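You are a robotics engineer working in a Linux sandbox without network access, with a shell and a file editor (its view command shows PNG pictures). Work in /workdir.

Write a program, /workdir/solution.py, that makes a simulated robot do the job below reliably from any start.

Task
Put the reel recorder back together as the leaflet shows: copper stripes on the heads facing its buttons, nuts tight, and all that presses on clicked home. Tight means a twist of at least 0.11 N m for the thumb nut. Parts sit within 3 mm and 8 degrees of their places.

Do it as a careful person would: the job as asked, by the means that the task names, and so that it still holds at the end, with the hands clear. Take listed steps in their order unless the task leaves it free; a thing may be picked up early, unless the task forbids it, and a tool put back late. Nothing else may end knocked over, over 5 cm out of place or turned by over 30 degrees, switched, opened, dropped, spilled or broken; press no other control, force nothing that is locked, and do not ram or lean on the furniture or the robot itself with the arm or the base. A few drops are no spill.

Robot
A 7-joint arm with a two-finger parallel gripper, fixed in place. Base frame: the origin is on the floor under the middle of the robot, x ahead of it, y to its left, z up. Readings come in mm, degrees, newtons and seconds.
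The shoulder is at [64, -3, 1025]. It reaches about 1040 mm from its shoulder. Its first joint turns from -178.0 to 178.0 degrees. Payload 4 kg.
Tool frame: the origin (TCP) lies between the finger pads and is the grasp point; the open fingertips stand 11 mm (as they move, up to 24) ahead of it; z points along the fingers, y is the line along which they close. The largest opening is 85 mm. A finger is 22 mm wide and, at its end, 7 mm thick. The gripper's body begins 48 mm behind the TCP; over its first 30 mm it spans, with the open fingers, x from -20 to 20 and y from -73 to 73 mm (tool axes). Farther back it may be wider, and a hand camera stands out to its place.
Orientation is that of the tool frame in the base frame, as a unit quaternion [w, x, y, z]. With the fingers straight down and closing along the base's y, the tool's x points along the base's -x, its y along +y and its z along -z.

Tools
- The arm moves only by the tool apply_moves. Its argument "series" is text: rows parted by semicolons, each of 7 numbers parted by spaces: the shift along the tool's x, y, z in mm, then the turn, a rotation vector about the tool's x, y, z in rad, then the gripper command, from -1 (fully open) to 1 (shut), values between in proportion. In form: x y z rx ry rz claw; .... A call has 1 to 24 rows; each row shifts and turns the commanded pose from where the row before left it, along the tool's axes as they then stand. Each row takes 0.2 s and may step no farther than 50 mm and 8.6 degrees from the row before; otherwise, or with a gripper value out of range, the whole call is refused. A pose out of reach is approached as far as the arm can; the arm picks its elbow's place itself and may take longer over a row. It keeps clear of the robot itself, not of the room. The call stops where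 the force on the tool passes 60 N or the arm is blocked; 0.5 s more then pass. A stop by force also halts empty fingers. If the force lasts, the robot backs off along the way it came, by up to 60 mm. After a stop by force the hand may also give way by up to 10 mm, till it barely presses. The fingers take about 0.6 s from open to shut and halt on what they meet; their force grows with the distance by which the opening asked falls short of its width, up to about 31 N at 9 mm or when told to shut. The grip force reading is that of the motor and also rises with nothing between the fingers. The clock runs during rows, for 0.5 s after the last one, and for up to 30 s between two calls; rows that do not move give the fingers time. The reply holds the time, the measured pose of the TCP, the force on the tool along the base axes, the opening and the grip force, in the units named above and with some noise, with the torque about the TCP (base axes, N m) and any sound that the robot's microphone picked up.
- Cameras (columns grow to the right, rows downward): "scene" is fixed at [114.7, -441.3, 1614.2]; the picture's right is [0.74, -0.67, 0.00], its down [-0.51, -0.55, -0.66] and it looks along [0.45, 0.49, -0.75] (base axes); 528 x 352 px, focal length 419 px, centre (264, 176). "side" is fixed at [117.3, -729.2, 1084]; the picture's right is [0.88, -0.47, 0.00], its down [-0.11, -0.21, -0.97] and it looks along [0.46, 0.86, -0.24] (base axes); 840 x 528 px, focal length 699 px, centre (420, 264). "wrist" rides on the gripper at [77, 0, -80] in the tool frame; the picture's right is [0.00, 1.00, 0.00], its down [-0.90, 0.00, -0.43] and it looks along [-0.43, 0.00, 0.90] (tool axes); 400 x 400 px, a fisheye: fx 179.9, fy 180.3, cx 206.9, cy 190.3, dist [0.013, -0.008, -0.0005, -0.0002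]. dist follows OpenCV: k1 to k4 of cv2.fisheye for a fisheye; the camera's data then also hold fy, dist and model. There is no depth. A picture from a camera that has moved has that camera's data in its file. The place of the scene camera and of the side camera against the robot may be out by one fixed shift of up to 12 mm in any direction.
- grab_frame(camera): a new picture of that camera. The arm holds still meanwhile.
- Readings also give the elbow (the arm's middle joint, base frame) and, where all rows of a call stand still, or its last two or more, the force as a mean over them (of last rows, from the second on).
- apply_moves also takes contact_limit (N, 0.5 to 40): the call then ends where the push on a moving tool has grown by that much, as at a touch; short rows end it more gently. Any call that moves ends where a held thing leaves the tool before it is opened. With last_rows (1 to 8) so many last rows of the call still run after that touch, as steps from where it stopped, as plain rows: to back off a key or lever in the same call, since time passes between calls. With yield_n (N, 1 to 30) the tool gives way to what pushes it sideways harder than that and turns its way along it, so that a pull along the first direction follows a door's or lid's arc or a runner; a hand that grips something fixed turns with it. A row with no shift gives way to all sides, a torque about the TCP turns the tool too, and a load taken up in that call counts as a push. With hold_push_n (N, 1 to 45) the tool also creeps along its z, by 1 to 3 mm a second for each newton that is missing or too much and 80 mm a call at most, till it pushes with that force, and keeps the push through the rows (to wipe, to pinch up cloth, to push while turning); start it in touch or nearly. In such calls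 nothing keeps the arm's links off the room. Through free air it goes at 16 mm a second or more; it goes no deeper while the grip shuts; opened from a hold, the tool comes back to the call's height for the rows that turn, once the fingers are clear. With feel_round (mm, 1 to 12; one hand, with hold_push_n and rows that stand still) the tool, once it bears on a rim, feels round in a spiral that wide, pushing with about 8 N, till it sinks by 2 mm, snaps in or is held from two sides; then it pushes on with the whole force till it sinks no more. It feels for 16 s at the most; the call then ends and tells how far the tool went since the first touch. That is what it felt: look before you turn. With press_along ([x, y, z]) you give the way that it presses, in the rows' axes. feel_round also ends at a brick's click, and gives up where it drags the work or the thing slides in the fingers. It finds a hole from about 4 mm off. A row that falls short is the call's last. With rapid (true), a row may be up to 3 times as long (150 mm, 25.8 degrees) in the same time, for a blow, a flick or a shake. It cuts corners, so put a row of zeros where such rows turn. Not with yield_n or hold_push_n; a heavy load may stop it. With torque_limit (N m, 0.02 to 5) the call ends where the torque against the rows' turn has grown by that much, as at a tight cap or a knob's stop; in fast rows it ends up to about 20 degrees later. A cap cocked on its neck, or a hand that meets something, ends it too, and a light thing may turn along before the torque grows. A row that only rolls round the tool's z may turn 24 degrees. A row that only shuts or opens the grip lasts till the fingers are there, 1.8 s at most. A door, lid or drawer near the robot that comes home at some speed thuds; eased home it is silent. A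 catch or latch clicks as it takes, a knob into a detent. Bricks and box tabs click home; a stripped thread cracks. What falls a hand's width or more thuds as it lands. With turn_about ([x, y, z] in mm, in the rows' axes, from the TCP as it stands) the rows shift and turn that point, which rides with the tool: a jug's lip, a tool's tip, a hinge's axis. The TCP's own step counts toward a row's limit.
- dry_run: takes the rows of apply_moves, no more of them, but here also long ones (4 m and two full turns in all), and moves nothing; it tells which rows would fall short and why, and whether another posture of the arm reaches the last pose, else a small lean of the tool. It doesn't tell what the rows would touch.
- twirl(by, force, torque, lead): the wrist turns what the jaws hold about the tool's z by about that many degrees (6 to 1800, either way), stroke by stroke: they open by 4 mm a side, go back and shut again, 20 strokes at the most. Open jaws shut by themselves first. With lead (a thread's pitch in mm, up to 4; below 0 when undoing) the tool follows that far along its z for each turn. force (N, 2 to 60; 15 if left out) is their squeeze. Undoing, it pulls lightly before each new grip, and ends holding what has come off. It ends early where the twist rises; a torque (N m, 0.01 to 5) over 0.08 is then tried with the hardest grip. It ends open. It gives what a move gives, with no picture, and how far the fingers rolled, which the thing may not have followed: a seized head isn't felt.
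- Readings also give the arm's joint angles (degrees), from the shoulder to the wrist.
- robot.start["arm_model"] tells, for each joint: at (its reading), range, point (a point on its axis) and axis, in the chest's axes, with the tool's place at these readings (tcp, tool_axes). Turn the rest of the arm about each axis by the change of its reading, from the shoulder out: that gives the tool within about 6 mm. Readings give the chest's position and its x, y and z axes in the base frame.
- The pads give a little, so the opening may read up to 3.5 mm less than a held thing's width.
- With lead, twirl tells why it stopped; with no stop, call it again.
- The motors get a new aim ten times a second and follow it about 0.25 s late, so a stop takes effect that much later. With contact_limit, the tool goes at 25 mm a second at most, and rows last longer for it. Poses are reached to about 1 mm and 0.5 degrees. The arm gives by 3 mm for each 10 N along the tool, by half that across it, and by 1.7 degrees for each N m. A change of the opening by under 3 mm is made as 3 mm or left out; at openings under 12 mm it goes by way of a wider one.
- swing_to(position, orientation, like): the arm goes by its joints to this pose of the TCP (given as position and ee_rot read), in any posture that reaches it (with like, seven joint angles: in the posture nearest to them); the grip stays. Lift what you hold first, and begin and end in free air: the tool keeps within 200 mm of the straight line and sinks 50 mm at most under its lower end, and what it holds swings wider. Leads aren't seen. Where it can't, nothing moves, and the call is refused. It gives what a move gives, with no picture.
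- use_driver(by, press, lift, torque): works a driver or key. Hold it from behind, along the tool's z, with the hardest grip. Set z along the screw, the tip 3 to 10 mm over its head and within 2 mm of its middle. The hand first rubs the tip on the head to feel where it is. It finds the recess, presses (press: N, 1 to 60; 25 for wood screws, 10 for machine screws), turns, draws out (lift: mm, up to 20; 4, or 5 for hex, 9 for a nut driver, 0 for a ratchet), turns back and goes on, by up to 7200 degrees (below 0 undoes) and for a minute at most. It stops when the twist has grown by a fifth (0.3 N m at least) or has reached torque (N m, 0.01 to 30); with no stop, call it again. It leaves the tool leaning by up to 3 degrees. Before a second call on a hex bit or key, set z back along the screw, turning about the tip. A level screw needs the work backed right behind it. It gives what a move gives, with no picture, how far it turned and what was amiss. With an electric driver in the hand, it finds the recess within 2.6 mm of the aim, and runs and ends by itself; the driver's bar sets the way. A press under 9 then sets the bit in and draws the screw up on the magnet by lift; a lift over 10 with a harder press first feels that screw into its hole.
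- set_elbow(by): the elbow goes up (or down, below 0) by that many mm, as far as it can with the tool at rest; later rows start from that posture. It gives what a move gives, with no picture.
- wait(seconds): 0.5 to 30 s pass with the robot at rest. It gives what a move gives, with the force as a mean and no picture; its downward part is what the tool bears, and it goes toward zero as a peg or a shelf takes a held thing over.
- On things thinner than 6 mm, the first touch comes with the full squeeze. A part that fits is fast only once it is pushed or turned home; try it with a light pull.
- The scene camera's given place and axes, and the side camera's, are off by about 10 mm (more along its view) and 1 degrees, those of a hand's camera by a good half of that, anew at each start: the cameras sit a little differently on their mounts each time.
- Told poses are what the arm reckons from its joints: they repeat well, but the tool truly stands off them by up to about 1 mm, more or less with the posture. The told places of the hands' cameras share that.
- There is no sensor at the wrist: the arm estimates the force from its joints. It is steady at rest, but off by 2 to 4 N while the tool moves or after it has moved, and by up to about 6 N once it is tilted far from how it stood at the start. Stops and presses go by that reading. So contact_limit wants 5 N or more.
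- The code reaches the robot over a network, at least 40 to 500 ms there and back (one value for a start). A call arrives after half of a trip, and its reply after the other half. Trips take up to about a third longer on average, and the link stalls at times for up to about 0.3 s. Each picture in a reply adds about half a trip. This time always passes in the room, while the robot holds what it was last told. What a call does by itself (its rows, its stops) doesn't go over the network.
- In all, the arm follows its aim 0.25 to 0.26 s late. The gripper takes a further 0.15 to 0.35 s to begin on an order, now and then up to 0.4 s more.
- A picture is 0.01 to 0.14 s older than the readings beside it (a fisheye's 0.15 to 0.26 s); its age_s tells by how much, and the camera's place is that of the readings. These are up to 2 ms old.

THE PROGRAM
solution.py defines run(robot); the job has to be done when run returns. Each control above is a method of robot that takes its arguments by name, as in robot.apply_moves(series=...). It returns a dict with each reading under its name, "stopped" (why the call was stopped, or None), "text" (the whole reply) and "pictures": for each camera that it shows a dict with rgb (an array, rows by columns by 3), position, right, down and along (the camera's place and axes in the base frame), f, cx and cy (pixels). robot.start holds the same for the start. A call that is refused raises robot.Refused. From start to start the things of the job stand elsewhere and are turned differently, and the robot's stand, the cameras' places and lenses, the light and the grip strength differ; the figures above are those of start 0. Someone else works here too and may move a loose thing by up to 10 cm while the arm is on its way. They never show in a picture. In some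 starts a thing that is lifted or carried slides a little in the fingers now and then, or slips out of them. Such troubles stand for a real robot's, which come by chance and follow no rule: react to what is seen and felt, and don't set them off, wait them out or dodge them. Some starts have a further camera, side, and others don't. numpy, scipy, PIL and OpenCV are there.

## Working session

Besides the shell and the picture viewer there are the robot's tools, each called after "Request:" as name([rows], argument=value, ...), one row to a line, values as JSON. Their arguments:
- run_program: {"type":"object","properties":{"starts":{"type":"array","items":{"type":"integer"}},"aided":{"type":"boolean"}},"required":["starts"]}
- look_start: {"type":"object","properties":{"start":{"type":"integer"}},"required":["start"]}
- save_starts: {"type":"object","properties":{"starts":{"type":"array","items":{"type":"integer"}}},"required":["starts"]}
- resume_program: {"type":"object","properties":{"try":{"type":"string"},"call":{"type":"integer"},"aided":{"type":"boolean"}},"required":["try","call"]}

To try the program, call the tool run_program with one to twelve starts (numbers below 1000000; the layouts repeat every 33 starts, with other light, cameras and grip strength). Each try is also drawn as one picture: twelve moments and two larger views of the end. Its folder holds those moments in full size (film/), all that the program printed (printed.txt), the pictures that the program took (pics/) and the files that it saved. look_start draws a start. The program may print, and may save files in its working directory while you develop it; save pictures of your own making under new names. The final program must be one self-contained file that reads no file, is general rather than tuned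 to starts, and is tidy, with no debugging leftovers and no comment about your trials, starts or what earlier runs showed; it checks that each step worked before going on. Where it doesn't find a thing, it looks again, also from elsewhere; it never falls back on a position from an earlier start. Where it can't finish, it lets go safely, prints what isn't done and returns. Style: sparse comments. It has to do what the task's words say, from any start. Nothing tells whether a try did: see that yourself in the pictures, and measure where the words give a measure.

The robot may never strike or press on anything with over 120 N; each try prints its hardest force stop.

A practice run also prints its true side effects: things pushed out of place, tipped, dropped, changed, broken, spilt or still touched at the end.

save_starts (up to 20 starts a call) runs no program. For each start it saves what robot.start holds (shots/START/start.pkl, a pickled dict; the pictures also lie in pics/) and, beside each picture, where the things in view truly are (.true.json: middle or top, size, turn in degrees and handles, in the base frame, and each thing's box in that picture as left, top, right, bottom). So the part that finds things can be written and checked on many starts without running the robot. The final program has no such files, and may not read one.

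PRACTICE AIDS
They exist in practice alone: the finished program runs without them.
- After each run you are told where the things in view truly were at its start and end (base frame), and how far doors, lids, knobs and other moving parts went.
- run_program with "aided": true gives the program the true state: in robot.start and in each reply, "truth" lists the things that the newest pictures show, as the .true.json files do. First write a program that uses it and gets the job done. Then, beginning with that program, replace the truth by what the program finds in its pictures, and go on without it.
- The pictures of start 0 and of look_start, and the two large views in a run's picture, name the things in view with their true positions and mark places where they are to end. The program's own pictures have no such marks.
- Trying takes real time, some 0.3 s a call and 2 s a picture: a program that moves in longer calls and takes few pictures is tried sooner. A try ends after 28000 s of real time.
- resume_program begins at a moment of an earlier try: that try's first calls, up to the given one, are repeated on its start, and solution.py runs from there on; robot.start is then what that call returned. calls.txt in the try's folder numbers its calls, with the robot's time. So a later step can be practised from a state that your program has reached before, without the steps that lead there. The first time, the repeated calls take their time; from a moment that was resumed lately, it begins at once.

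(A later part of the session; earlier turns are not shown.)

```bash
cd /workdir && ls && wc -l src/*.py src_dev/*.py && ls runs | tail -40
```

```text
ba0.py
ba1.py
base.py
build.sh
cal0.npy
dev.py
dev2.py
e1.py
e2.py
e3.py
e4.py
e5.py
e6.py
fits.pkl
lf.py
mem.py
pics
post.py
post2.py
pp.py
rep.py
runs
shots
sol.py
sol_v1.py
solution.py
src
src_dev
start0
surv.pkl
survey.py
survey2.py
t1.py
t10.py
t11.py
t12.py
t13.py
t14.py
t2.py
t3.py
t4.py
t5.py
t6.py
t7.py
t8.py
t9.py
trace.txt
tri.py
v
vis.py
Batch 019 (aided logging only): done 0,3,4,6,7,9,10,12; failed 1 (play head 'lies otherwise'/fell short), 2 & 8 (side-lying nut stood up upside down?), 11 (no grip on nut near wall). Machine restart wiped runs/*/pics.
  143 src/a_head.py
  208 src/b_view.py
  130 src/c_parts.py
  139 src/d_terrain.py
  205 src/e_arm.py
  232 src/f_seeing.py
  178 src/g_grasp.py
  163 src/h_job.py
  277 src/i_job.py
   24 src_dev/collect1.py
   39 src_dev/collect2.py
    5 src_dev/full.py
   19 src_dev/log.py
   49 src_dev/state.py
   22 src_dev/x1.py
   25 src_dev/x2.py
    8 src_dev/x3.py
   17 src_dev/x4.py
 1883 total
011_start2
012_start0
012_start10
012_start16
012_start25
012_start28
012_start6
012_start9
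013_start14
014_start14
015_start14
016_start14
016_start2
016_start24
016_start5
017_start14
018_start0
018_start1
018_start10
018_start11
018_start12
018_start2
018_start3
018_start4
018_start6
018_start7
018_start8
018_start9
019_start0
019_start1
019_start10
019_start11
019_start12
019_start2
019_start3
019_start4
019_start6
019_start7
019_start8
019_start9
```

```bash
cd /workdir && cat src/a_head.py src/b_view.py src/c_parts.py
```

```text
"""Reassembles the reel recorder in the leaflet's order, guided by the wrist camera and by touch."""
import re
from contextlib import suppress
from dataclasses import dataclass
from functools import lru_cache, partial
from itertools import product

import cv2
import numpy as np
from scipy import ndimage
from scipy.optimize import least_squares, linear_sum_assignment
from scipy.spatial.transform import Rotation

UP = np.array([0.0, 0.0, 1.0])


class Trouble(Exception):
    """A step failed in a way that another attempt may get round."""


class NoView(Trouble):
    """The camera cannot be brought to see a place."""


class Lost(Trouble):
    """A part is no longer where it was."""

    def __init__(self, reason, place):
        super().__init__(reason)
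        self.place = place


# ---------------------------------------------------------------- geometry

def turn(axis, degrees):
    return Rotation.from_euler(axis, degrees, degrees=True).as_matrix()


def spin(vector):
    return Rotation.from_rotvec(vector).as_matrix()


def unit(v):
    v = np.asarray(v, float)
    return v / (np.linalg.norm(v, axis=-1, keepdims=True) + 1e-15)


def wrap(degrees):
    return (degrees + 180) % 360 - 180


def bearing(v):
    return np.degrees(np.arctan2(v[1], v[0]))


def angle(a, b):
    return np.degrees(np.arccos(np.clip(unit(a) @ unit(b), -1, 1)))


def level(degrees):
    return np.array([np.cos(np.radians(degrees)), np.sin(np.radians(degrees)), 0.0])


def align(a, b):
    """The smallest rotation that takes direction a to direction b."""
    return spin(unit(np.cross(a, np.add(b, (3e-7, 2e-7, 1e-7)))) * np.radians(angle(a, b)))


def hand(heading, pitch=0.0, roll=0.0):
    """Fingers down with the camera toward heading; pitch swings the fingers to the camera's side."""
    return turn('z', heading) @ np.diag([1.0, -1.0, -1.0]) @ turn('y', pitch) @ turn('x', roll)


@dataclass
class Pose:
    p: np.ndarray
    R: np.ndarray

    def __matmul__(self, other):
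        if isinstance(other, Pose):
            return Pose(self.p + self.R @ other.p, self.R @ other.R)
        return np.asarray(other, float) @ self.R.T + self.p

    @property
    def inverse(self):
        return Pose(-self.R.T @ self.p, self.R.T)

    @property
    def yaw(self):
        return bearing(self.R[:, 0])

    @property
    def tilt(self):
        return angle(self.R[:, 2], UP)

    def shifted(self, by):
        return Pose(self.p + by, self.R)


def flat(x, y, z, yaw):
    return Pose(np.array([x, y, z], float), turn('z', yaw))


# ---------------------------------------------------------------- the gripper

def tip_ahead(opening):
    return np.sqrt(57.15 ** 2 - (opening / 2 - 5.2) ** 2) - 32.5


def tube(sections, step):
    """Points on the outside of a body given by its sections (x0, x1, y0, y1, z)."""
    x0, x1, y0, y1, z = sections[0]
    points = [(x, y, z) for x in np.arange(x0, x1, step) for y in np.arange(y0, y1, step)]
    for a, b in zip(np.array(sections[:-1], float), np.array(sections[1:], float)):
        for x0, x1, y0, y1, z in np.linspace(a, b, int(abs(b - a).max() / step) + 2):
            xs = np.linspace(x0, x1, int(abs(x1 - x0) / step) + 2)
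            ys = np.linspace(y0, y1, int(abs(y1 - y0) / step) + 2)
            points += [(x, y, z) for x in xs for y in (y0, y1)] + [(x, y, z) for x in (x0, x1) for y in ys]
    return np.array(points)


@lru_cache(None)
def gripper_pieces(opening):
    """The gripper as convex point sets in the tool frame; the camera sees the first seven."""
    w, tip = opening / 2, tip_ahead(opening)
    knuckle, crank = w + 30, (54 + 0.42 * w, -66 - 0.5 * w)
    finger = [tube([(-11, 11, w, w + 7.5, tip), (-11, 11, w, w + 7.5, tip - 6)], 4),
              tube([(-11, 11, w, w + 13.5, tip - 6), (-11, 11, w, w + 13.5, tip - 36)], 4),
              tube([(-14, 14, w, w + 16, tip - 36), (-15, 15, w - 3, knuckle, tip - 43),
                    (-19, 19, 0, crank[0] + 2, crank[1])], 7)]
    return finger + [piece * [1, -1, 1] for piece in finger] + [
        tube([(-20, 20, -25, 25, -48), (-20, 20, -45, 45, -80)], 10),
        tube([(-56, 96, -20, 20, -79), (-56, 96, -20, 20, -115)], 10),
        tube([(-38, 38, -45, 45, -98), (-46, 82, -46, 46, -140), (-46, 82, -46, 46, -200),
              (-46, 46, -46, 46, -210), (-46, 46, -46, 46, -340)], 18)]


@lru_cache(None)
def gripper_points(opening):
    """Points of the fingers, and points of all the rest."""
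    pieces = gripper_pieces(opening)
    return np.vstack([pieces[i] for i in (0, 1, 3, 4)]), np.vstack([pieces[i] for i in (2, 5, 6, 7, 8)])


# ---------------------------------------------------------------- the camera

def sample(image, pixels, outside=0.0):
    """Bilinear values of an image at pixel positions (..., 2)."""
    q = np.asarray(pixels, np.float32)
    rows = q.reshape(-1, q.shape[-2], 2)
    values = [cv2.remap(image, rows[i:i + 30000], None, cv2.INTER_LINEAR, borderValue=(outside,) * 4)
              for i in range(0, len(rows), 30000)]
    return np.concatenate(values).reshape(q.shape[:-1] + image.shape[2:])


def told_pose(picture):
    axes = np.array([picture['right'], picture['down'], picture['along']], float).T
    return Pose(np.array(picture['position'], float), Rotation.from_matrix(axes).as_matrix())


class View:
    """A wrist picture. error corrects the told camera: shift (3), turn (3), focal length, centre (2), distortion."""

    def __init__(self, picture, mount, opening, error):
        self.picture, self.opening = picture, opening
        self.rgb = np.asarray(picture['rgb'], np.float32)
        self.told = told_pose(picture)
        self.tool = self.told @ mount.inverse
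        self.correct(error)
        self.mask_gripper(3 if error.any() else 14)

    def correct(self, error):
        picture = self.picture
        self.camera = self.told @ Pose(error[:3], spin(error[3:6] / 100))
        self.focal = np.array([picture['f'], picture.get('fy', picture['f'])]) * (1 + error[6] / 100)
        self.centre = np.array([picture['cx'], picture['cy']]) + error[7:9]
        self.dist = np.array(picture['dist'], float) + [error[9] / 100, 0, 0, 0]

    def project(self, points):
        q = (np.asarray(points, float) - self.camera.p) @ self.camera.R
        r = np.hypot(q[..., 0], q[..., 1]) + 1e-9
        theta = np.arctan2(r, q[..., 2])
        t, k = np.minimum(theta, 1.4) ** 2, self.dist
        bent = theta * (1 + t * (k[0] + t * (k[1] + t * (k[2] + t * k[3]))))
        return self.centre + self.focal * q[..., :2] * (bent / r)[..., None]

    def mask_gripper(self, margin):
        free = (ndimage.grey_closing(self.rgb.max(2), 5) > 8).astype(np.uint8)
        circle = np.zeros_like(free)
        cv2.circle(circle, tuple(int(c) for c in self.centre), min(free.shape) // 2 - 2, 1, -1)
        free &= circle
        for piece in gripper_pieces(round(self.opening))[:7]:
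            cv2.fillConvexPoly(free, cv2.convexHull(np.round(self.project(self.tool @ piece)).astype(np.int32)), 0)
        disc = cv2.getStructuringElement(cv2.MORPH_ELLIPSE, (2 * margin + 1,) * 2)
        self.free = cv2.erode(free, disc).astype(np.float32)

    def hide(self, clouds):
        for cloud in clouds:
            hull = cv2.convexHull(np.round(self.project(cloud)).astype(np.int32))
            cv2.fillConvexPoly(self.free, hull, 0)
            cv2.polylines(self.free, [hull], True, 0, 3)

    def lookup(self, points):
        """Colours at points in space, and how far they are unhidden by the gripper."""
        pixels = self.project(points)
        return sample(self.rgb, pixels), sample(self.free, pixels)


def plan_grid(frame, half, step, height=0.0):
    """A grid of points on a plane; rows run along the frame's y, columns along its x."""
    x, y = np.meshgrid(*[np.arange(-h, h + step / 2, step) for h in half])
    return frame @ np.stack([x, y, np.full_like(x, height)], -1)


# ---------------------------------------------------------------- deck and board

# Deck frame: origin in the middle of the top plate, x to the right of one who faces the buttons.
DECK_HEIGHT, DECK_HALF, PLATE_HALF = 75.0, (150.0, 117.5), (145.0, 112.5)
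BOARD_HEIGHT, BOARD_HALF, MAT_HALF = 9.0, (460.0, 180.0), (452.0, 172.0)
RED_SQUARE, GREEN_SQUARE = (-25.5, 1.5, -112.5, -85.7), (12.5, 39.5, -112.5, -85.7)
BLACK_SEAT, GREY_SEAT = (-44, -22, -60.1, -40.1), (-8, 14, -60.1, -40.1)


def outline(box, step, inward, sides='lrfb'):
    """Rows (x, y, outward x, outward y, r, g, b) round a rectangle; inward weighs the colours that rise inside."""
    x0, x1, y0, y1 = box
    xs, ys = [np.linspace(a + 3, b - 3, int((b - a) / step)) for a, b in ((x0, x1), (y0, y1))]
    rows = {'l': [(x0, y, -1, 0) for y in ys], 'r': [(x1, y, 1, 0) for y in ys],
            'f': [(x, y0, 0, -1) for x in xs], 'b': [(x, y1, 0, 1) for x in xs]}
    return np.array([row + inward for side in sides for row in rows[side]], float)


def centred(half):
    return -half[0], half[0], -half[1], half[1]


DECK_EDGES = np.vstack([outline(centred(PLATE_HALF), 6, (0.5, 0.3, 0.2)),
                        outline(RED_SQUARE, 3, (0, -0.6, -0.4), 'lrb'), outline(GREEN_SQUARE, 3, (-0.6, 0, -0.4), 'lrb'),
                        outline(BLACK_SEAT, 3, (-0.3, -0.4, -0.3), 'rfb'), outline(GREY_SEAT, 3, (-0.5, -0.5, 0), 'lfb')])
BOARD_EDGES = outline(centred(MAT_HALF), 10, (-0.9, 0.1, 0.2))


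def find_edges(view, frame, edges, span):
    """Where the edges show, within span pixels of their expected places: points, pixels, normals."""
    local = np.c_[edges[:, :2], np.zeros(len(edges))]
    outward = np.c_[edges[:, 2:4], np.zeros(len(edges))]
    start = view.project(frame @ local)
    along = unit(view.project(frame @ (local + np.cross(outward, UP))) - start)
    normal = along[:, ::-1] * [1, -1]
    normal *= np.sign(((view.project(frame @ (local + outward)) - start) * normal).sum(1))[:, None]
    steps = np.arange(-span - 1, span + 1.01, 0.25)
    pixels = start[:, None] + steps[None, :, None] * normal[:, None]
    profile = (sample(view.rgb, pixels) * edges[:, None, 4:]).sum(2)
    fall = -ndimage.gaussian_filter1d(profile, 3, axis=1, order=1, mode='nearest')
    best = fall.argmax(1).clip(1, len(steps) - 2)
    a, b, c = [fall[np.arange(len(edges)), best + i] for i in (-1, 0, 1)]
    offset = steps[best] + 0.125 * (a - c) / np.minimum(a - 2 * b + c, -1e-6)
    good = (abs(offset) < span) & (b > 0.7) & (sample(view.free, pixels).min(1) > 0.5)
    return local[good], (start + offset[:, None] * normal)[good], normal[good]


def fit_outline(views, frame, edges, spans, error=None, free_height=False, near=None):
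    """Fits a flat frame to its edges, and the camera's error too where one is given.

    With near, the frame is only nudged to suit the edges round that place in it.
    Returns the frame, the error and the number of edge points that agree."""
    x = np.r_[frame.p, frame.yaw, np.zeros(10) if error is None else error]
    free = np.array([True, True, free_height, True] + [error is not None] * 10)
    loose = [1e3] * 4 if near is None else [1, 1, 1, 0.1]
    slack = np.array(loose + [6, 6, 12, 1.5, 1.5, 1.5, 1, 2, 2, 1])[free]
    prior = np.r_[x[:4], np.zeros(10)][free]

    def apply(values):
        x[free] = values
        if error is not None:
            for view in views:
                view.correct(x[4:])
        return flat(*x[:4])

    def misfit(values, found):
        now = apply(values)
        return [((view.project(now @ local) - pixels) * normal).sum(1)
                for view, (local, pixels, normal) in zip(views, found)]

    for span in spans:
        found = [find_edges(view, flat(*x[:4]), edges, span) for view in views]
        local = np.vstack([f[0] for f in found])
        weight = 1 if near is None else 1 / np.hypot(1, np.linalg.norm(local[:, :2] - near, axis=1) / 100)
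        values = least_squares(lambda v: np.r_[np.concatenate(misfit(v, found)) * weight, (v - prior) / slack],
                               x[free], loss='cauchy', f_scale=max(0.25, span / 8)).x
        agree = int((abs(np.concatenate(misfit(values, found))) < 0.7).sum())
    return flat(*x[:4]), x[4:].copy(), agree


def overhead(views, frame, half, step):
    """The views merged into one picture of a plane."""
    grid = plan_grid(frame, half, step)
    total, weight = 0.0, 1e-6
    for view in views:
        rgb, free = view.lookup(grid)
        total, weight = total + rgb * free[..., None], weight + free[..., None]
    return (total / weight).astype(np.float32)


def match_pattern(image, paint, half, step, yaws):
    """The best place of a painted pattern in an overhead picture: score, x, y (from its middle), yaw."""
    best = (-np.inf, 0, 0, 0)
    for yaw in yaws:
        grid = plan_grid(flat(0, 0, 0, -yaw), (half, half), step)
        pattern = paint(grid[..., 0], grid[..., 1]).astype(np.float32)
        _, score, _, (column, row) = cv2.minMaxLoc(cv2.matchTemplate(image, pattern, cv2.TM_CCORR))
        offset = (np.array(pattern.shape[:2]) - image.shape[:2]) / 2 + (row, column)
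        best = max(best, (score, offset[1] * step, offset[0] * step, yaw))
    return best


def inside(x, y, box, margin=0.0):
    return (x > box[0] - margin) & (x < box[1] + margin) & (y > box[2] - margin) & (y < box[3] + margin)


def paint_board(x, y):
    green = inside(x, y, centred(MAT_HALF))
    return np.where(green, 1.0, -3.0 * inside(x, y, centred(MAT_HALF), 25))


def paint_deck(x, y):
    plate = inside(x, y, centred(PLATE_HALF))
    red, green = inside(x, y, RED_SQUARE), inside(x, y, GREEN_SQUARE)
    cream = np.where(plate & ~red & ~green, 1.0, -3.0 * inside(x, y, centred(PLATE_HALF), 12))
    return np.dstack([cream, 12.0 * (red * 1.0 - green)])


def spot_board(views, middle):
    """A first guess of the board's frame in wide views; its y axis points away from the robot."""
    frame = Pose(middle, np.eye(3))
    red, green, blue = np.moveaxis(overhead(views, frame, (950, 1100), 6) + 8, -1, 0)
    greenness = np.clip((green / np.maximum(red, blue) - 1.08) * 10, -0.5, 1).astype(np.float32)
    _, x, y, yaw = match_pattern(greenness, paint_board, 522, 6, np.arange(-180, 0, 2.0))
    return flat(middle[0] + x, middle[1] + y, middle[2], yaw)


def spot_deck(views, board):
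    """A first guess of the deck's frame."""
    frame = board.shifted(UP * DECK_HEIGHT)
    image = overhead(views, frame, (600, 330), 3)
    red, green, blue = np.moveaxis(image + 8, -1, 0)
    bright = image.min(2) / np.percentile(image.min(2), 95)
    features = np.dstack([np.clip(bright * 4 - 2.2, -1, 1), np.clip(np.log(red / green) * 2, -1, 1)])
    _, x, y, yaw = match_pattern(features.astype(np.float32), paint_deck, 201, 3, np.arange(0, 360, 3.0))
    return frame @ flat(x, y, 0, yaw)


# ---------------------------------------------------------------- the parts

# A colour is (log red/green, log blue/green, log brightness), with the mat's brightness as zero.
MAT, TABLE, BORDER, PLATE, WALL, ROOM, PRINT = range(7)
BACKDROPS = np.array([(-0.2, -0.24, 0.0), (0.21, -0.42, 0.25), (0.14, -0.33, 0.39),
                      (0.0, -0.15, 0.62), (-0.4, 0.05, -0.55), (0.0, -0.1, 0.2), (0.0, -0.15, 0.3)], np.float32)
# Mean colour and its spread where a surface faces the light, then where it is turned away.
MATERIALS = {
    'black': [(0.02, -0.06, -0.48), (0.04, 0.045, 0.18), (0.0, -0.2, -0.9), (0.12, 0.09, 0.33)],
    'rubber': [(0.03, -0.1, -0.78), (0.06, 0.09, 0.2), (-0.03, -0.18, -1.25), (0.11, 0.1, 0.36)],
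    'grey': [(-0.01, -0.03, 0.08), (0.03, 0.035, 0.14), (-0.03, -0.09, -0.55), (0.05, 0.05, 0.25)],
    'cream': [(0.07, -0.25, 0.55), (0.03, 0.04, 0.13), (0.06, -0.29, 0.0), (0.055, 0.04, 0.22)],
    'teal': [(-0.2, 0.0, 0.05), (0.06, 0.035, 0.17), (-0.24, -0.06, -0.44), (0.08, 0.07, 0.24)],
    'red': [(0.83, -0.09, -0.1), (0.23, 0.05, 0.27), (0.75, -0.2, -0.55), (0.3, 0.08, 0.28)],
    'green': [(-0.42, -0.41, -0.16), (0.085, 0.06, 0.16), (-0.43, -0.45, -0.65), (0.12, 0.08, 0.27)],
    'stripe': [(0.0, -0.05, 0.59), (0.05, 0.035, 0.26), (0.0, -0.1, 0.3), (0.1, 0.1, 0.3)],
    'hole': [(0.15, -0.6, -1.3), (0.18, 0.55, 0.5), (0.15, -0.5, -1.2), (0.2, 0.5, 0.45)],
    'chrome': [(0.01, -0.05, 0.66), (0.03, 0.035, 0.3), (-0.06, -0.23, -0.2), (0.2, 0.11, 0.32)],
    'brass': [(0.24, -0.97, 0.05), (0.06, 0.22, 0.35), (0.25, -1.05, -0.55), (0.11, 0.42, 0.42)],
    'copper': [(0.4, -0.55, 0.1), (0.12, 0.2, 0.3), (0.25, -0.62, -0.62), (0.17, 0.2, 0.25)],
}
METALS = ('chrome', 'brass', 'copper')


@dataclass(eq=False)
class Kind:
    """A sort of part: a cylinder or a box with round edges, its origin in the middle, z toward its top."""
    name: str
    size: tuple
    round: bool
    edge: float
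    paint: object
    symmetry: int = 0
    two_faced: bool = False

    def __post_init__(self):
        self.half = np.array(self.size) / 2
        self.radius = np.linalg.norm(self.half[::2] if self.round else self.half)
        self.body = self.paint(0, self.half[1], 0, self.half[1])

    @lru_cache(None)
    def surface(self, count):
        """Even samples of the outside: points, normals, materials, and the area of each."""
        (a, b, c), faces = self.half, []
        total = 2 * np.pi * a * (a + 2 * c) if self.round else 8 * (a * b + b * c + a * c)

        def lattice(area):
            i = np.arange(int(count * area / total)) + 0.5
            return i / len(i), i * 0.6180339887 % 1

        if self.round:
            s, t = lattice(4 * np.pi * a * c)
            faces.append(np.c_[a * np.cos(2 * np.pi * t), a * np.sin(2 * np.pi * t), c * (2 * s - 1)])
            s, t = lattice(np.pi * a * a)
            disc = a * np.sqrt(s)[:, None] * np.c_[np.cos(2 * np.pi * t), np.sin(2 * np.pi * t)]
            faces += [np.c_[disc, np.full(len(disc), z)] for z in (c, -c)]
        else:
            for axis, side in product(range(3), (1, -1)):
                s, t = lattice(4 * a * b * c / self.half[axis])
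                faces.append(np.insert(np.c_[2 * s - 1, 2 * t - 1], axis, side, axis=1) * self.half)
        points = np.vstack(faces)
        core = np.clip(points, self.edge - self.half, self.half - self.edge)
        if self.round:
            core[:, :2] = unit(points[:, :2]) * np.minimum(np.hypot(*points[:, :2].T), a - self.edge)[:, None]
        normals = unit(points - core)
        points = core + normals * self.edge
        materials = np.array([self.paint(x, y, z, np.hypot(x, y)) for x, y, z in points])
        solid = materials != ''
        return points[solid].astype(np.float32), normals[solid].astype(np.float32), materials[solid], total / count

    @property
    def cloud(self):
        return self.surface(int(self.radius ** 2 * 3))[0]

    def like(self, pose, other):
        """Of all poses that look the same, the one turned most like the other."""
        if self.symmetry:
            turns = [pose.R @ turn('z', yaw) for yaw in range(0, 360, 360 // self.symmetry)]
            return Pose(pose.p, max(turns, key=lambda R: (R * other.R).sum()))
        top = pose.R[:, 2] * (-1 if self.two_faced and pose.R[:, 2] @ other.R[:, 2] < 0 else 1)
        return Pose(pose.p, align(other.R[:, 2], top) @ other.R)


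def paint_head(body):
    return lambda x, y, z, r: 'copper' if abs(x) < 3.2 and y < -3.5 and z > -6 else body


def paint_reel(flange):
    return lambda x, y, z, r: 'hole' if r < 4.2 else '' if 23 < r < 52 and abs(x) > r / 2 else flange


ERASE_HEAD = Kind('erase head', (20, 18, 20), False, 2.5, paint_head('black'), 1)
PLAY_HEAD = Kind('play head', (20, 18, 20), False, 2.5, paint_head('chrome'), 1)
COVER = Kind('head cover', (78, 36, 26), False, 2.5,
             lambda x, y, z, r: 'stripe' if abs(x) < 31 and abs(y) < 3 and z > 0 else 'teal', 2)
GUIDE = Kind('guide roller', (18, 18, 12), True, 0.5, lambda x, y, z, r: 'hole' if r < 3.2 else 'brass', 0, True)
PINCH = Kind('pinch roller', (24, 24, 12), True, 1.0,
             lambda x, y, z, r: 'hole' if r < 3.2 else 'brass' if r < 5.8 else 'rubber', 0, True)
NUT = Kind('thumb nut', (22, 22, 12), True, 1.0, lambda x, y, z, r: 'hole' if r < 3.2 and z < 0 else 'chrome')
REEL_TABLE = Kind('reel table', (46, 46, 10), True, 0.8, lambda x, y, z, r: 'hole' if r < 4.2 else 'black', 0, True)
FULL_REEL = Kind('full reel', (127, 127, 12), True, 0.3, paint_reel('red'), 2)
EMPTY_REEL = Kind('empty reel', (127, 127, 12), True, 0.3, paint_reel('chrome'), 2)
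KEEPER = Kind('reel keeper', (20, 20, 20), True, 1.5, lambda x, y, z, r: 'hole' if r < 4.2 and z < 0 else 'grey')
RED_CAP = Kind('red cap', (23, 23, 14), False, 2.5, lambda x, y, z, r: 'hole' if r < 5 and z < 0 else 'red', 4)
GREEN_CAP = Kind('green cap', (23, 23, 14), False, 2.5, lambda x, y, z, r: 'hole' if r < 5 and z < 0 else 'green', 4)
KNOB = Kind('knob', (24, 24, 17), True, 1.5,
            lambda x, y, z, r: 'brass' if r < 8 and z > 0 else 'hole' if r < 3.2 else 'cream')
STAND = Kind("reel's stand", (29, 29, 17), True, 0.5, lambda x, y, z, r: 'cream')

# The leaflet's order: the part, and the place of its foot in the deck's frame.
STEPS = [(ERASE_HEAD, (-33, -50, 0)), (PLAY_HEAD, (3, -50, 0)), (COVER, (-15, -50, 0)),
         (GUIDE, (-115, -43, 4)), (GUIDE, (115, -43, 4)), (PINCH, (60, -60, 4)),
         (NUT, (-115, -43, 16.5)), (NUT, (115, -43, 16.5)), (NUT, (60, -60, 16.5)),
         (REEL_TABLE, (-70, 45, 0)), (REEL_TABLE, (70, 45, 0)), (FULL_REEL, (-70, 45, 10)), (EMPTY_REEL, (70, 45, 10)),
         (KEEPER, (-70, 45, 22)), (KEEPER, (70, 45, 22)), (RED_CAP, (-12, -99, 0)), (GREEN_CAP, (26, -99, 0)),
         (KNOB, (-118, -95, 0)), (KNOB, (-73, -95, 0))]


@dataclass(eq=False)
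class Part:
    kind: Kind
    pose: Pose
    score: float = 0.0
    match: float = 0.0
    views: tuple = ()

    @property
    def cloud(self):
        return self.pose @ self.kind.cloud
```

```bash
cd /workdir && cat src/d_terrain.py src/e_arm.py
```

```text
# ---------------------------------------------------------------- obstacles

TABLE_BOX, LEAFLET_BOX, LEAFLET_SLOPE = (-595, 595, -206, 520), (-213, 213, 0, 195), np.tan(np.radians(60))
POSTS = [(-70, 45, 4, 36), (70, 45, 4, 36), (-115, -43, 6, 25), (115, -43, 6, 25), (60, -60, 6, 25), (60, -40, 3, 18),
         (-118, -95, 3, 10), (-73, -95, 3, 10), (-12, -99, 6, 8), (26, -99, 6, 8), (-33, -50, 5, 8), (3, -50, 7, 8)]
PEDESTAL = 12.0
RAILS = [(-51, -48, -65, -35), (18, 21, -65, -35)]


def crosses(eye, rays, frame, height, box):
    """Which rays pass through a level rectangle."""
    start, along = frame.inverse @ eye, rays @ frame.R
    far = (height - start[2]) / np.minimum(along[..., 2], -1e-6)
    return inside(start[0] + far * along[..., 0], start[1] + far * along[..., 1], box) & (far > 0)


class Terrain:
    """The height of everything on the table, per millimetre of the board's frame."""
    HALF = np.array([820, 560])

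    def __init__(self, board, deck, leaflet=None):
        self.board, self.deck, self.leaflet = board, deck, leaflet
        x, y = np.meshgrid(*[np.arange(-half, half + 1, dtype=np.float32) for half in self.HALF], sparse=True)

        def seen_from(frame):
            shift = frame.inverse @ board
            return [x * a + y * b + c for a, b, c in np.c_[shift.R[:2, :2], shift.p[:2]].astype(np.float32)]

        u, v = seen_from(deck)
        self.ground = np.float32(-BOARD_HEIGHT) * ~inside(x, y, centred(BOARD_HALF))
        self.ground[inside(u, v, centred(DECK_HALF))] = DECK_HEIGHT
        self.fixed = self.ground.copy()
        for pu, pv, radius, height in POSTS:
            self.fixed[(abs(u - pu) < radius) & (abs(v - pv) < radius)] = DECK_HEIGHT + height
        for rail in RAILS:
            self.fixed[inside(u, v, rail)] = DECK_HEIGHT + 10
        if leaflet:
            across, back = seen_from(leaflet)
            stand = inside(across, back, LEAFLET_BOX, 8)
            self.fixed[stand] = (back[stand] + 8) * LEAFLET_SLOPE
        self.fixed[(abs(x) > TABLE_BOX[1] + 110) & (y > TABLE_BOX[2])] = 1000
        self.place([])

    def cells(self, points):
        local = self.board.inverse @ points
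        column, row = np.moveaxis(np.clip(np.round(local[..., :2] + self.HALF), 0, 2 * self.HALF).astype(int), -1, 0)
        return (row, column), local[..., 2]

    def place(self, clouds, blanket=0):
        """Makes these point clouds the loose obstacles, and a blanket of that height over all the ground."""
        loose = self.ground + blanket
        for cloud in clouds:
            np.maximum.at(loose, *self.cells(cloud))
        self.heights = np.maximum(self.fixed, cv2.morphologyEx(loose, cv2.MORPH_CLOSE, np.ones((5, 5), np.uint8)))
        self.widened = {}

    def gap(self, points, margin):
        """The least height of the points over whatever lies within margin; a wide one allows for unseen parts."""
        if margin not in self.widened:
            disc = cv2.getStructuringElement(cv2.MORPH_ELLIPSE, (2 * margin + 1,) * 2)
            self.widened[margin] = cv2.dilate(np.maximum(self.heights, self.ground + 20 * (margin > 10)), disc)
        cells, z = self.cells(points)
        return (z - self.widened[margin][cells]).min(-1)

    def ground_at(self, point):
        return self.board.p[2] + self.ground[self.cells(point)[0]]

    def uneven(self, point, radius):
        return np.ptp(self.ground_at(point + radius * np.array([level(a) for a in range(0, 360, 20)]))) > 0

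    def settle(self, kind, places, turns, leaning):
        """Lowers parts onto the ground, and tells by how many millimetres each is from a true rest."""
        points = kind.surface(300 if leaning else 100)[0] @ turns.transpose(0, 2, 1)
        under = self.ground[self.cells(places[:, None] + points * [0.92, 0.92, 1])[0]]
        resting, depth = (under - points[..., 2]).max(1), -points[..., 2].min(1)
        if leaning:
            places[:, 2] = self.board.p[2] + resting
            on_step = np.where(under > under.min(1, keepdims=True), under - points[..., 2], -99).max(1)
            return np.maximum(abs(on_step - under.min(1) - depth) - 1, 0)
        places[:, 2] = self.board.p[2] + self.ground[self.cells(places)[0]] + depth
        return resting + self.board.p[2] - places[:, 2]

    def backdrop(self, eye, rays):
        """What the rays would meet with no part on the table."""
        meets = partial(crosses, eye, rays)
        behind = np.full(rays.shape[:-1], ROOM)
        behind[meets(self.board, -BOARD_HEIGHT, TABLE_BOX)] = TABLE
        for height in range(0, 200 if self.leaflet else 0, 12):
            behind[meets(self.leaflet, height, np.add(LEAFLET_BOX, (-12, 12, height / LEAFLET_SLOPE - 8, 10)))] = PRINT
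        behind[meets(self.board, 0, centred(BOARD_HALF))] = BORDER
        behind[meets(self.board, 0, centred(MAT_HALF))] = MAT
        for depth in np.linspace(0, DECK_HEIGHT, 6):
            behind[meets(self.deck, -depth, centred(DECK_HALF))] = WALL
        behind[meets(self.deck, 0, centred(PLATE_HALF))] = PLATE
        if (behind == PLATE).any():
            for box in (RED_SQUARE, GREEN_SQUARE, BLACK_SEAT, GREY_SEAT):
                behind[meets(self.deck, 0, np.add(box, (-1, 1, -1, 1)))] = PRINT
        return behind

    def tint(self, view):
        """A view's exposure and colour cast, from the surfaces of known colour."""
        rays = plan_grid(Pose(np.zeros(3), view.camera.R), (1.2, 1.2), 0.03, 1)
        behind = self.backdrop(view.camera.p, rays)
        rgb, free = view.lookup(view.camera.p + rays)
        known = (free > 0.5) & (behind < WALL)
        return np.median((tones(rgb) - BACKDROPS[behind])[known], 0) if known.sum() > 50 else np.float32([0, 0, 4.6])

    def tool_gap(self, tool, opening, margin):
        fingers, body = gripper_points(round(opening))
        low = self.gap(tool @ fingers, margin)
        return low if low < 0 else min(low, self.gap(tool @ body, max(margin, 5)) - 3)

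    def shows(self, eye, point):
        """Whether neither the deck nor the leaflet stands between."""
        cells, z = self.cells(point + (eye - point) * np.linspace(0.08, 1, 60)[:, None])
        return (z > self.fixed[cells]).all()

    def in_sight(self, eye, point):
        return self.gap(point + unit(eye - point) * np.arange(22, 130, 4.0)[:, None], 3) > 0


def paint_leaflet(x, y):
    foot = inside(x, y, (*LEAFLET_BOX[:2], 0, 45))
    return np.where(foot, 1.0, -1.0 * inside(x, y, (LEAFLET_BOX[0] - 30, LEAFLET_BOX[1] + 30, -30, 45)))


def spot_leaflet(views, terrain):
    """The frame of the leaflet's lower edge: where no view sees bare table behind the board."""
    frame = terrain.board @ flat(0, 250, -BOARD_HEIGHT, 0)
    grid = plan_grid(frame, (540, 345), 3)
    wood = np.full(grid.shape[:2], np.nan)
    for view in views:
        rgb, free = view.lookup(grid)
        blue = (tones(rgb) - terrain.tint(view))[..., 1]
        seen = (free > 0.5) & (terrain.backdrop(view.camera.p, grid - view.camera.p) == TABLE)
        wood = np.fmax(wood, np.where(seen, np.clip((-0.28 - blue) * 12, -1, 1), np.nan))
    _, x, y, yaw = match_pattern(np.nan_to_num(-wood).astype(np.float32), paint_leaflet, 255, 3, np.arange(-20, 21.0))
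    return frame @ flat(x, y, 0, yaw)

# ---------------------------------------------------------------- the arm

STILL = np.zeros(6)


class Arm:
    def __init__(self, robot):
        self.robot, self.clicked = robot, False
        self.note(robot.start)
        self.asked = self.opening
        model = robot.start['arm_model']
        points, chest = np.array(model['point']), np.array(robot.start['chest position'])
        axes = np.array(robot.start['chest axes'])
        self.shoulder = chest + np.r_[points[0, :2], points[1, 2]] @ axes
        self.upper, self.fore = np.linalg.norm(points[3] - points[1]), np.linalg.norm(points[5] - points[3])
        self.wrist = np.linalg.norm(points[5] - model['tcp'])
        self.mount = self.pose.inverse @ told_pose(robot.start['pictures']['wrist'])
        self.camera_error = np.zeros(10)

    def note(self, reply):
        w, x, y, z = reply['ee_rot']
        self.pose = Pose(np.array(reply['position'], float), Rotation.from_quat([x, y, z, w]).as_matrix())
        self.opening, self.joints = reply['gripper_width'], reply['joint angles']
        self.force, self.stopped = np.array(reply.get('mean force', reply['ft_force']), float), reply['stopped']
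        for sound in re.findall('snap|pop', str(reply.get('heard', ''))):
            self.clicked = sound == 'snap'
        return reply

    def azimuth(self, pose):
        return bearing(pose.p - pose.R[:, 2] * self.wrist - self.shoulder)

    def excess(self, pose, margin=0.0):
        """The level shift that would bring a pose within the wrist's reach."""
        to_wrist = pose.p - pose.R[:, 2] * self.wrist - self.shoulder
        radius = np.hypot(*to_wrist[:2])
        nearest, farthest = [np.sqrt(max(d * d - to_wrist[2] ** 2, 150.0 ** 2))
                             for d in (262 + margin, self.upper + self.fore - 12 - margin)]
        return unit(to_wrist * [1, 1, 0]) * (np.clip(radius, nearest, farthest) - radius)

    def reaches(self, pose, margin=0.0):
        if self.excess(pose, margin).any():
            return False
        to_wrist = pose.p - pose.R[:, 2] * self.wrist - self.shoulder
        span, out = np.linalg.norm(to_wrist), unit(to_wrist)
        droop = np.arccos(min((span ** 2 + self.fore ** 2 - self.upper ** 2) / (2 * span * self.fore), 1))
        forearm = out * np.cos(droop) - unit(UP - out * out[2]) * np.sin(droop)
        return angle(forearm, pose.R[:, 2]) < 110 and abs(self.roll(pose)) < 160

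    def roll(self, pose):
        """Roughly the last joint's angle at a pose."""
        return wrap(bearing(align(pose.R[:, 2], -UP) @ pose.R[:, 0]) - self.azimuth(pose))

    def between(self, a, b, step=45.0):
        """Poses from a to b, turning the wrist the way that its stop allows."""
        lean_a, lean_b = [Rotation.from_matrix(align(-UP, pose.R[:, 2])).as_rotvec() for pose in (a, b)]
        from_yaw, to_yaw = bearing(spin(-lean_a) @ a.R[:, 0]), bearing(spin(-lean_b) @ b.R[:, 0])
        twist = wrap(to_yaw - from_yaw)
        if abs(twist) > 12:
            wound = self.joints[6] + wrap(self.roll(a) - self.joints[6])
            twist -= 360 * np.round((wound + twist - wrap(self.azimuth(b) - self.azimuth(a))) / 360)
        turned = np.degrees(np.linalg.norm(lean_b - lean_a)) + abs(twist)
        count = int(np.ceil(max(np.linalg.norm(b.p - a.p) / step, turned / 8, 1)))
        return [Pose(a.p + (b.p - a.p) * t, spin(lean_a + (lean_b - lean_a) * t) @ hand(from_yaw + twist * t))
                for t in np.linspace(0, 1, count + 1)[1:]]

    def send(self, rows, **options):
        claw = float(np.clip(1 - self.asked / 42.5, -1, 1))
        for i in range(0, len(rows), 24):
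            series = '; '.join(' '.join('%.5f' % v for v in (*row, claw)) for row in rows[i:i + 24])
            self.note(self.robot.apply_moves(series=series, **options))
            if self.stopped:
                break

    def follow(self, poses, **options):
        rows, last = [], self.pose
        for pose in poses:
            step = last.inverse @ pose
            vector = Rotation.from_matrix(step.R).as_rotvec()
            if np.linalg.norm(step.p) > 49.5 or np.linalg.norm(vector) > 0.149:
                pieces = self.between(last, pose)
            else:
                pieces = [pose]
            for piece in pieces:
                step = last.inverse @ piece
                rows.append(np.r_[step.p, Rotation.from_matrix(step.R).as_rotvec()])
                last = piece
        self.send(rows + [STILL], **options)

    def go(self, pose, step=45.0, **options):
        self.follow(self.between(self.pose, pose, step), **options)

    def ease(self, pose, limit=10):
        """Goes slowly, and tells whether it got there without a touch."""
        self.go(pose, 5, contact_limit=limit)
        return not self.stopped

    def rise(self, height):
        pose = self.pose.shifted(UP * max(0, height - self.pose.p[2]))
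        self.go(pose.shifted(self.excess(pose)))

    def grip(self, opening):
        self.asked = opening
        self.send([STILL])

    def push_down(self, force, rows, **options):
        self.send(rows, hold_push_n=force, press_along=(-self.pose.R[2]).tolist(), **options)

    def at(self, pose):
        return np.linalg.norm(self.pose.p - pose.p) < 4 and (self.pose.R * pose.R).sum() > 2.997

    def look(self):
        picture = self.robot.grab_frame(camera='wrist')['pictures']['wrist']
        view = View(picture, self.mount, self.opening, self.camera_error)
        self.pose = view.tool
        return view

    def lift_elbow(self):
        if abs(self.joints[2]) > 22:
            with suppress(self.robot.Refused):
                self.note(self.robot.set_elbow(by=300))

    def unwind(self, pose):
        """Takes the plain elbow-up posture."""
        x, y, z, w = Rotation.from_matrix(pose.R).as_quat()
        try:
            self.note(self.robot.swing_to(position=pose.p.tolist(), orientation=[w, x, y, z],
                                          like=[self.azimuth(pose), 10, 0, 90, 0, 70, self.roll(pose)]))
        except self.robot.Refused:
            self.go(pose)


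@lru_cache(None)
def attitudes():
    """Tool orientations all round, leaning by up to 45 degrees."""
    leans = [np.eye(3)] + [spin(level(a) * np.radians(by)) for by in (12, 24, 35, 45) for a in range(0, 360, 30)]
    return np.array([lean @ hand(heading) for lean in leans for heading in range(0, 360, 20)])


class Pilot:
    """Moves the arm over the terrain."""

    def __init__(self, arm, terrain):
        self.arm, self.terrain = arm, terrain

    def headroom(self, pose, load, margin):
        gap = self.terrain.tool_gap(pose, self.arm.asked, margin)
        return gap if load is None else min(gap, self.terrain.gap(pose @ load, margin))

    def route(self, goal, load):
        """Poses that lead to the goal, rising over whatever is in the way."""
        arm, start = self.arm, self.arm.pose
        for height in np.arange(min(start.p[2], goal.p[2]), self.terrain.board.p[2] + 420, 15):
            ends = [pose.shifted(UP * max(0, height - pose.p[2])) for pose in (start, goal)]
            way = [pose.shifted(arm.excess(pose)) for pose in ends[:1] + arm.between(*ends, 45 if load is None else 30)]
            mids = [Pose((a.p + b.p) / 2, b.R) for a, b in zip(way, way[1:])]
            away = [min(np.linalg.norm(pose.p - end.p) + 2 * angle(pose.R[:, 0], end.R[:, 0]) for end in (start, goal))
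                    for pose in way + mids]
            if all(far < 15 or self.headroom(pose, load, 12 if far > 60 else 5) > min(14, far / 4)
                   for pose, far in zip(way + mids, away)):
                rise = arm.between(start, way[0], 30) + [way[0]] if height > start.p[2] + 2 else []
                fall = [way[-1]] + arm.between(way[-1], goal, 30) if np.linalg.norm(way[-1].p - goal.p) > 1 else []
                return rise + way[1:] + fall
        raise Trouble('there is no clear way')

    def travel(self, goal, load=None):
        """Goes to a pose in free air; where a joint runs out, it takes a fresh posture high up."""
        arm = self.arm
        for _ in range(2):
            arm.follow(self.route(goal, load))
            if arm.stopped:
                raise Trouble(arm.stopped)
            arm.lift_elbow()
            if arm.at(goal):
                return
            arm.rise(self.terrain.board.p[2] + 330)
            high = Pose(np.r_[goal.p[:2], self.terrain.board.p[2] + 330], goal.R)
            if self.headroom(arm.pose, load, 12) > 80:
                arm.unwind(high.shifted(arm.excess(high, 10)))
        raise Trouble('the arm fell short')

    def vantages(self, point, toward, distance):
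        """Tool poses that show a point from about that direction and distance, the best first."""
        arm, R = self.arm, attitudes()
        lean = np.degrees(np.arccos(-R[:, 2, 2].clip(-1, 1)))
        swing = np.degrees(np.arccos((R[:, :, 0] @ arm.pose.R[:, 0]).clip(-1, 1)))
        rolls = abs(wrap(bearing(R[:, :, 0].T) - bearing(point - arm.shoulder)))
        options = []
        for sight, extra in product(([-0.4, 0, 0.92], [-0.05, 0, 1]), (0, 25, 55, 100)):
            back = -R @ unit(sight)
            cost = np.degrees(np.arccos((back @ unit(toward)).clip(-1, 1))) + 0.3 * lean + 0.08 * swing + 0.35 * extra
            eyes = point + back * (distance + extra)
            options += zip(cost + 8 * (sight[0] > -0.2) + 0.4 * np.maximum(rolls - 90, 0), eyes, R)
        for _, eye, attitude in sorted(options, key=lambda option: option[0]):
            pose = Pose(eye - attitude @ arm.mount.p, attitude)
            if arm.reaches(pose, 6) and self.headroom(pose, None, 12) > 10 and self.terrain.in_sight(eye, point):
                yield pose

    def look_at(self, point, toward, distance=140):
        for _, pose in zip(range(4), self.vantages(point, toward, distance)):
            with suppress(Trouble):
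                self.travel(pose)
                return self.arm.look()
        raise NoView('the camera cannot get there')
```

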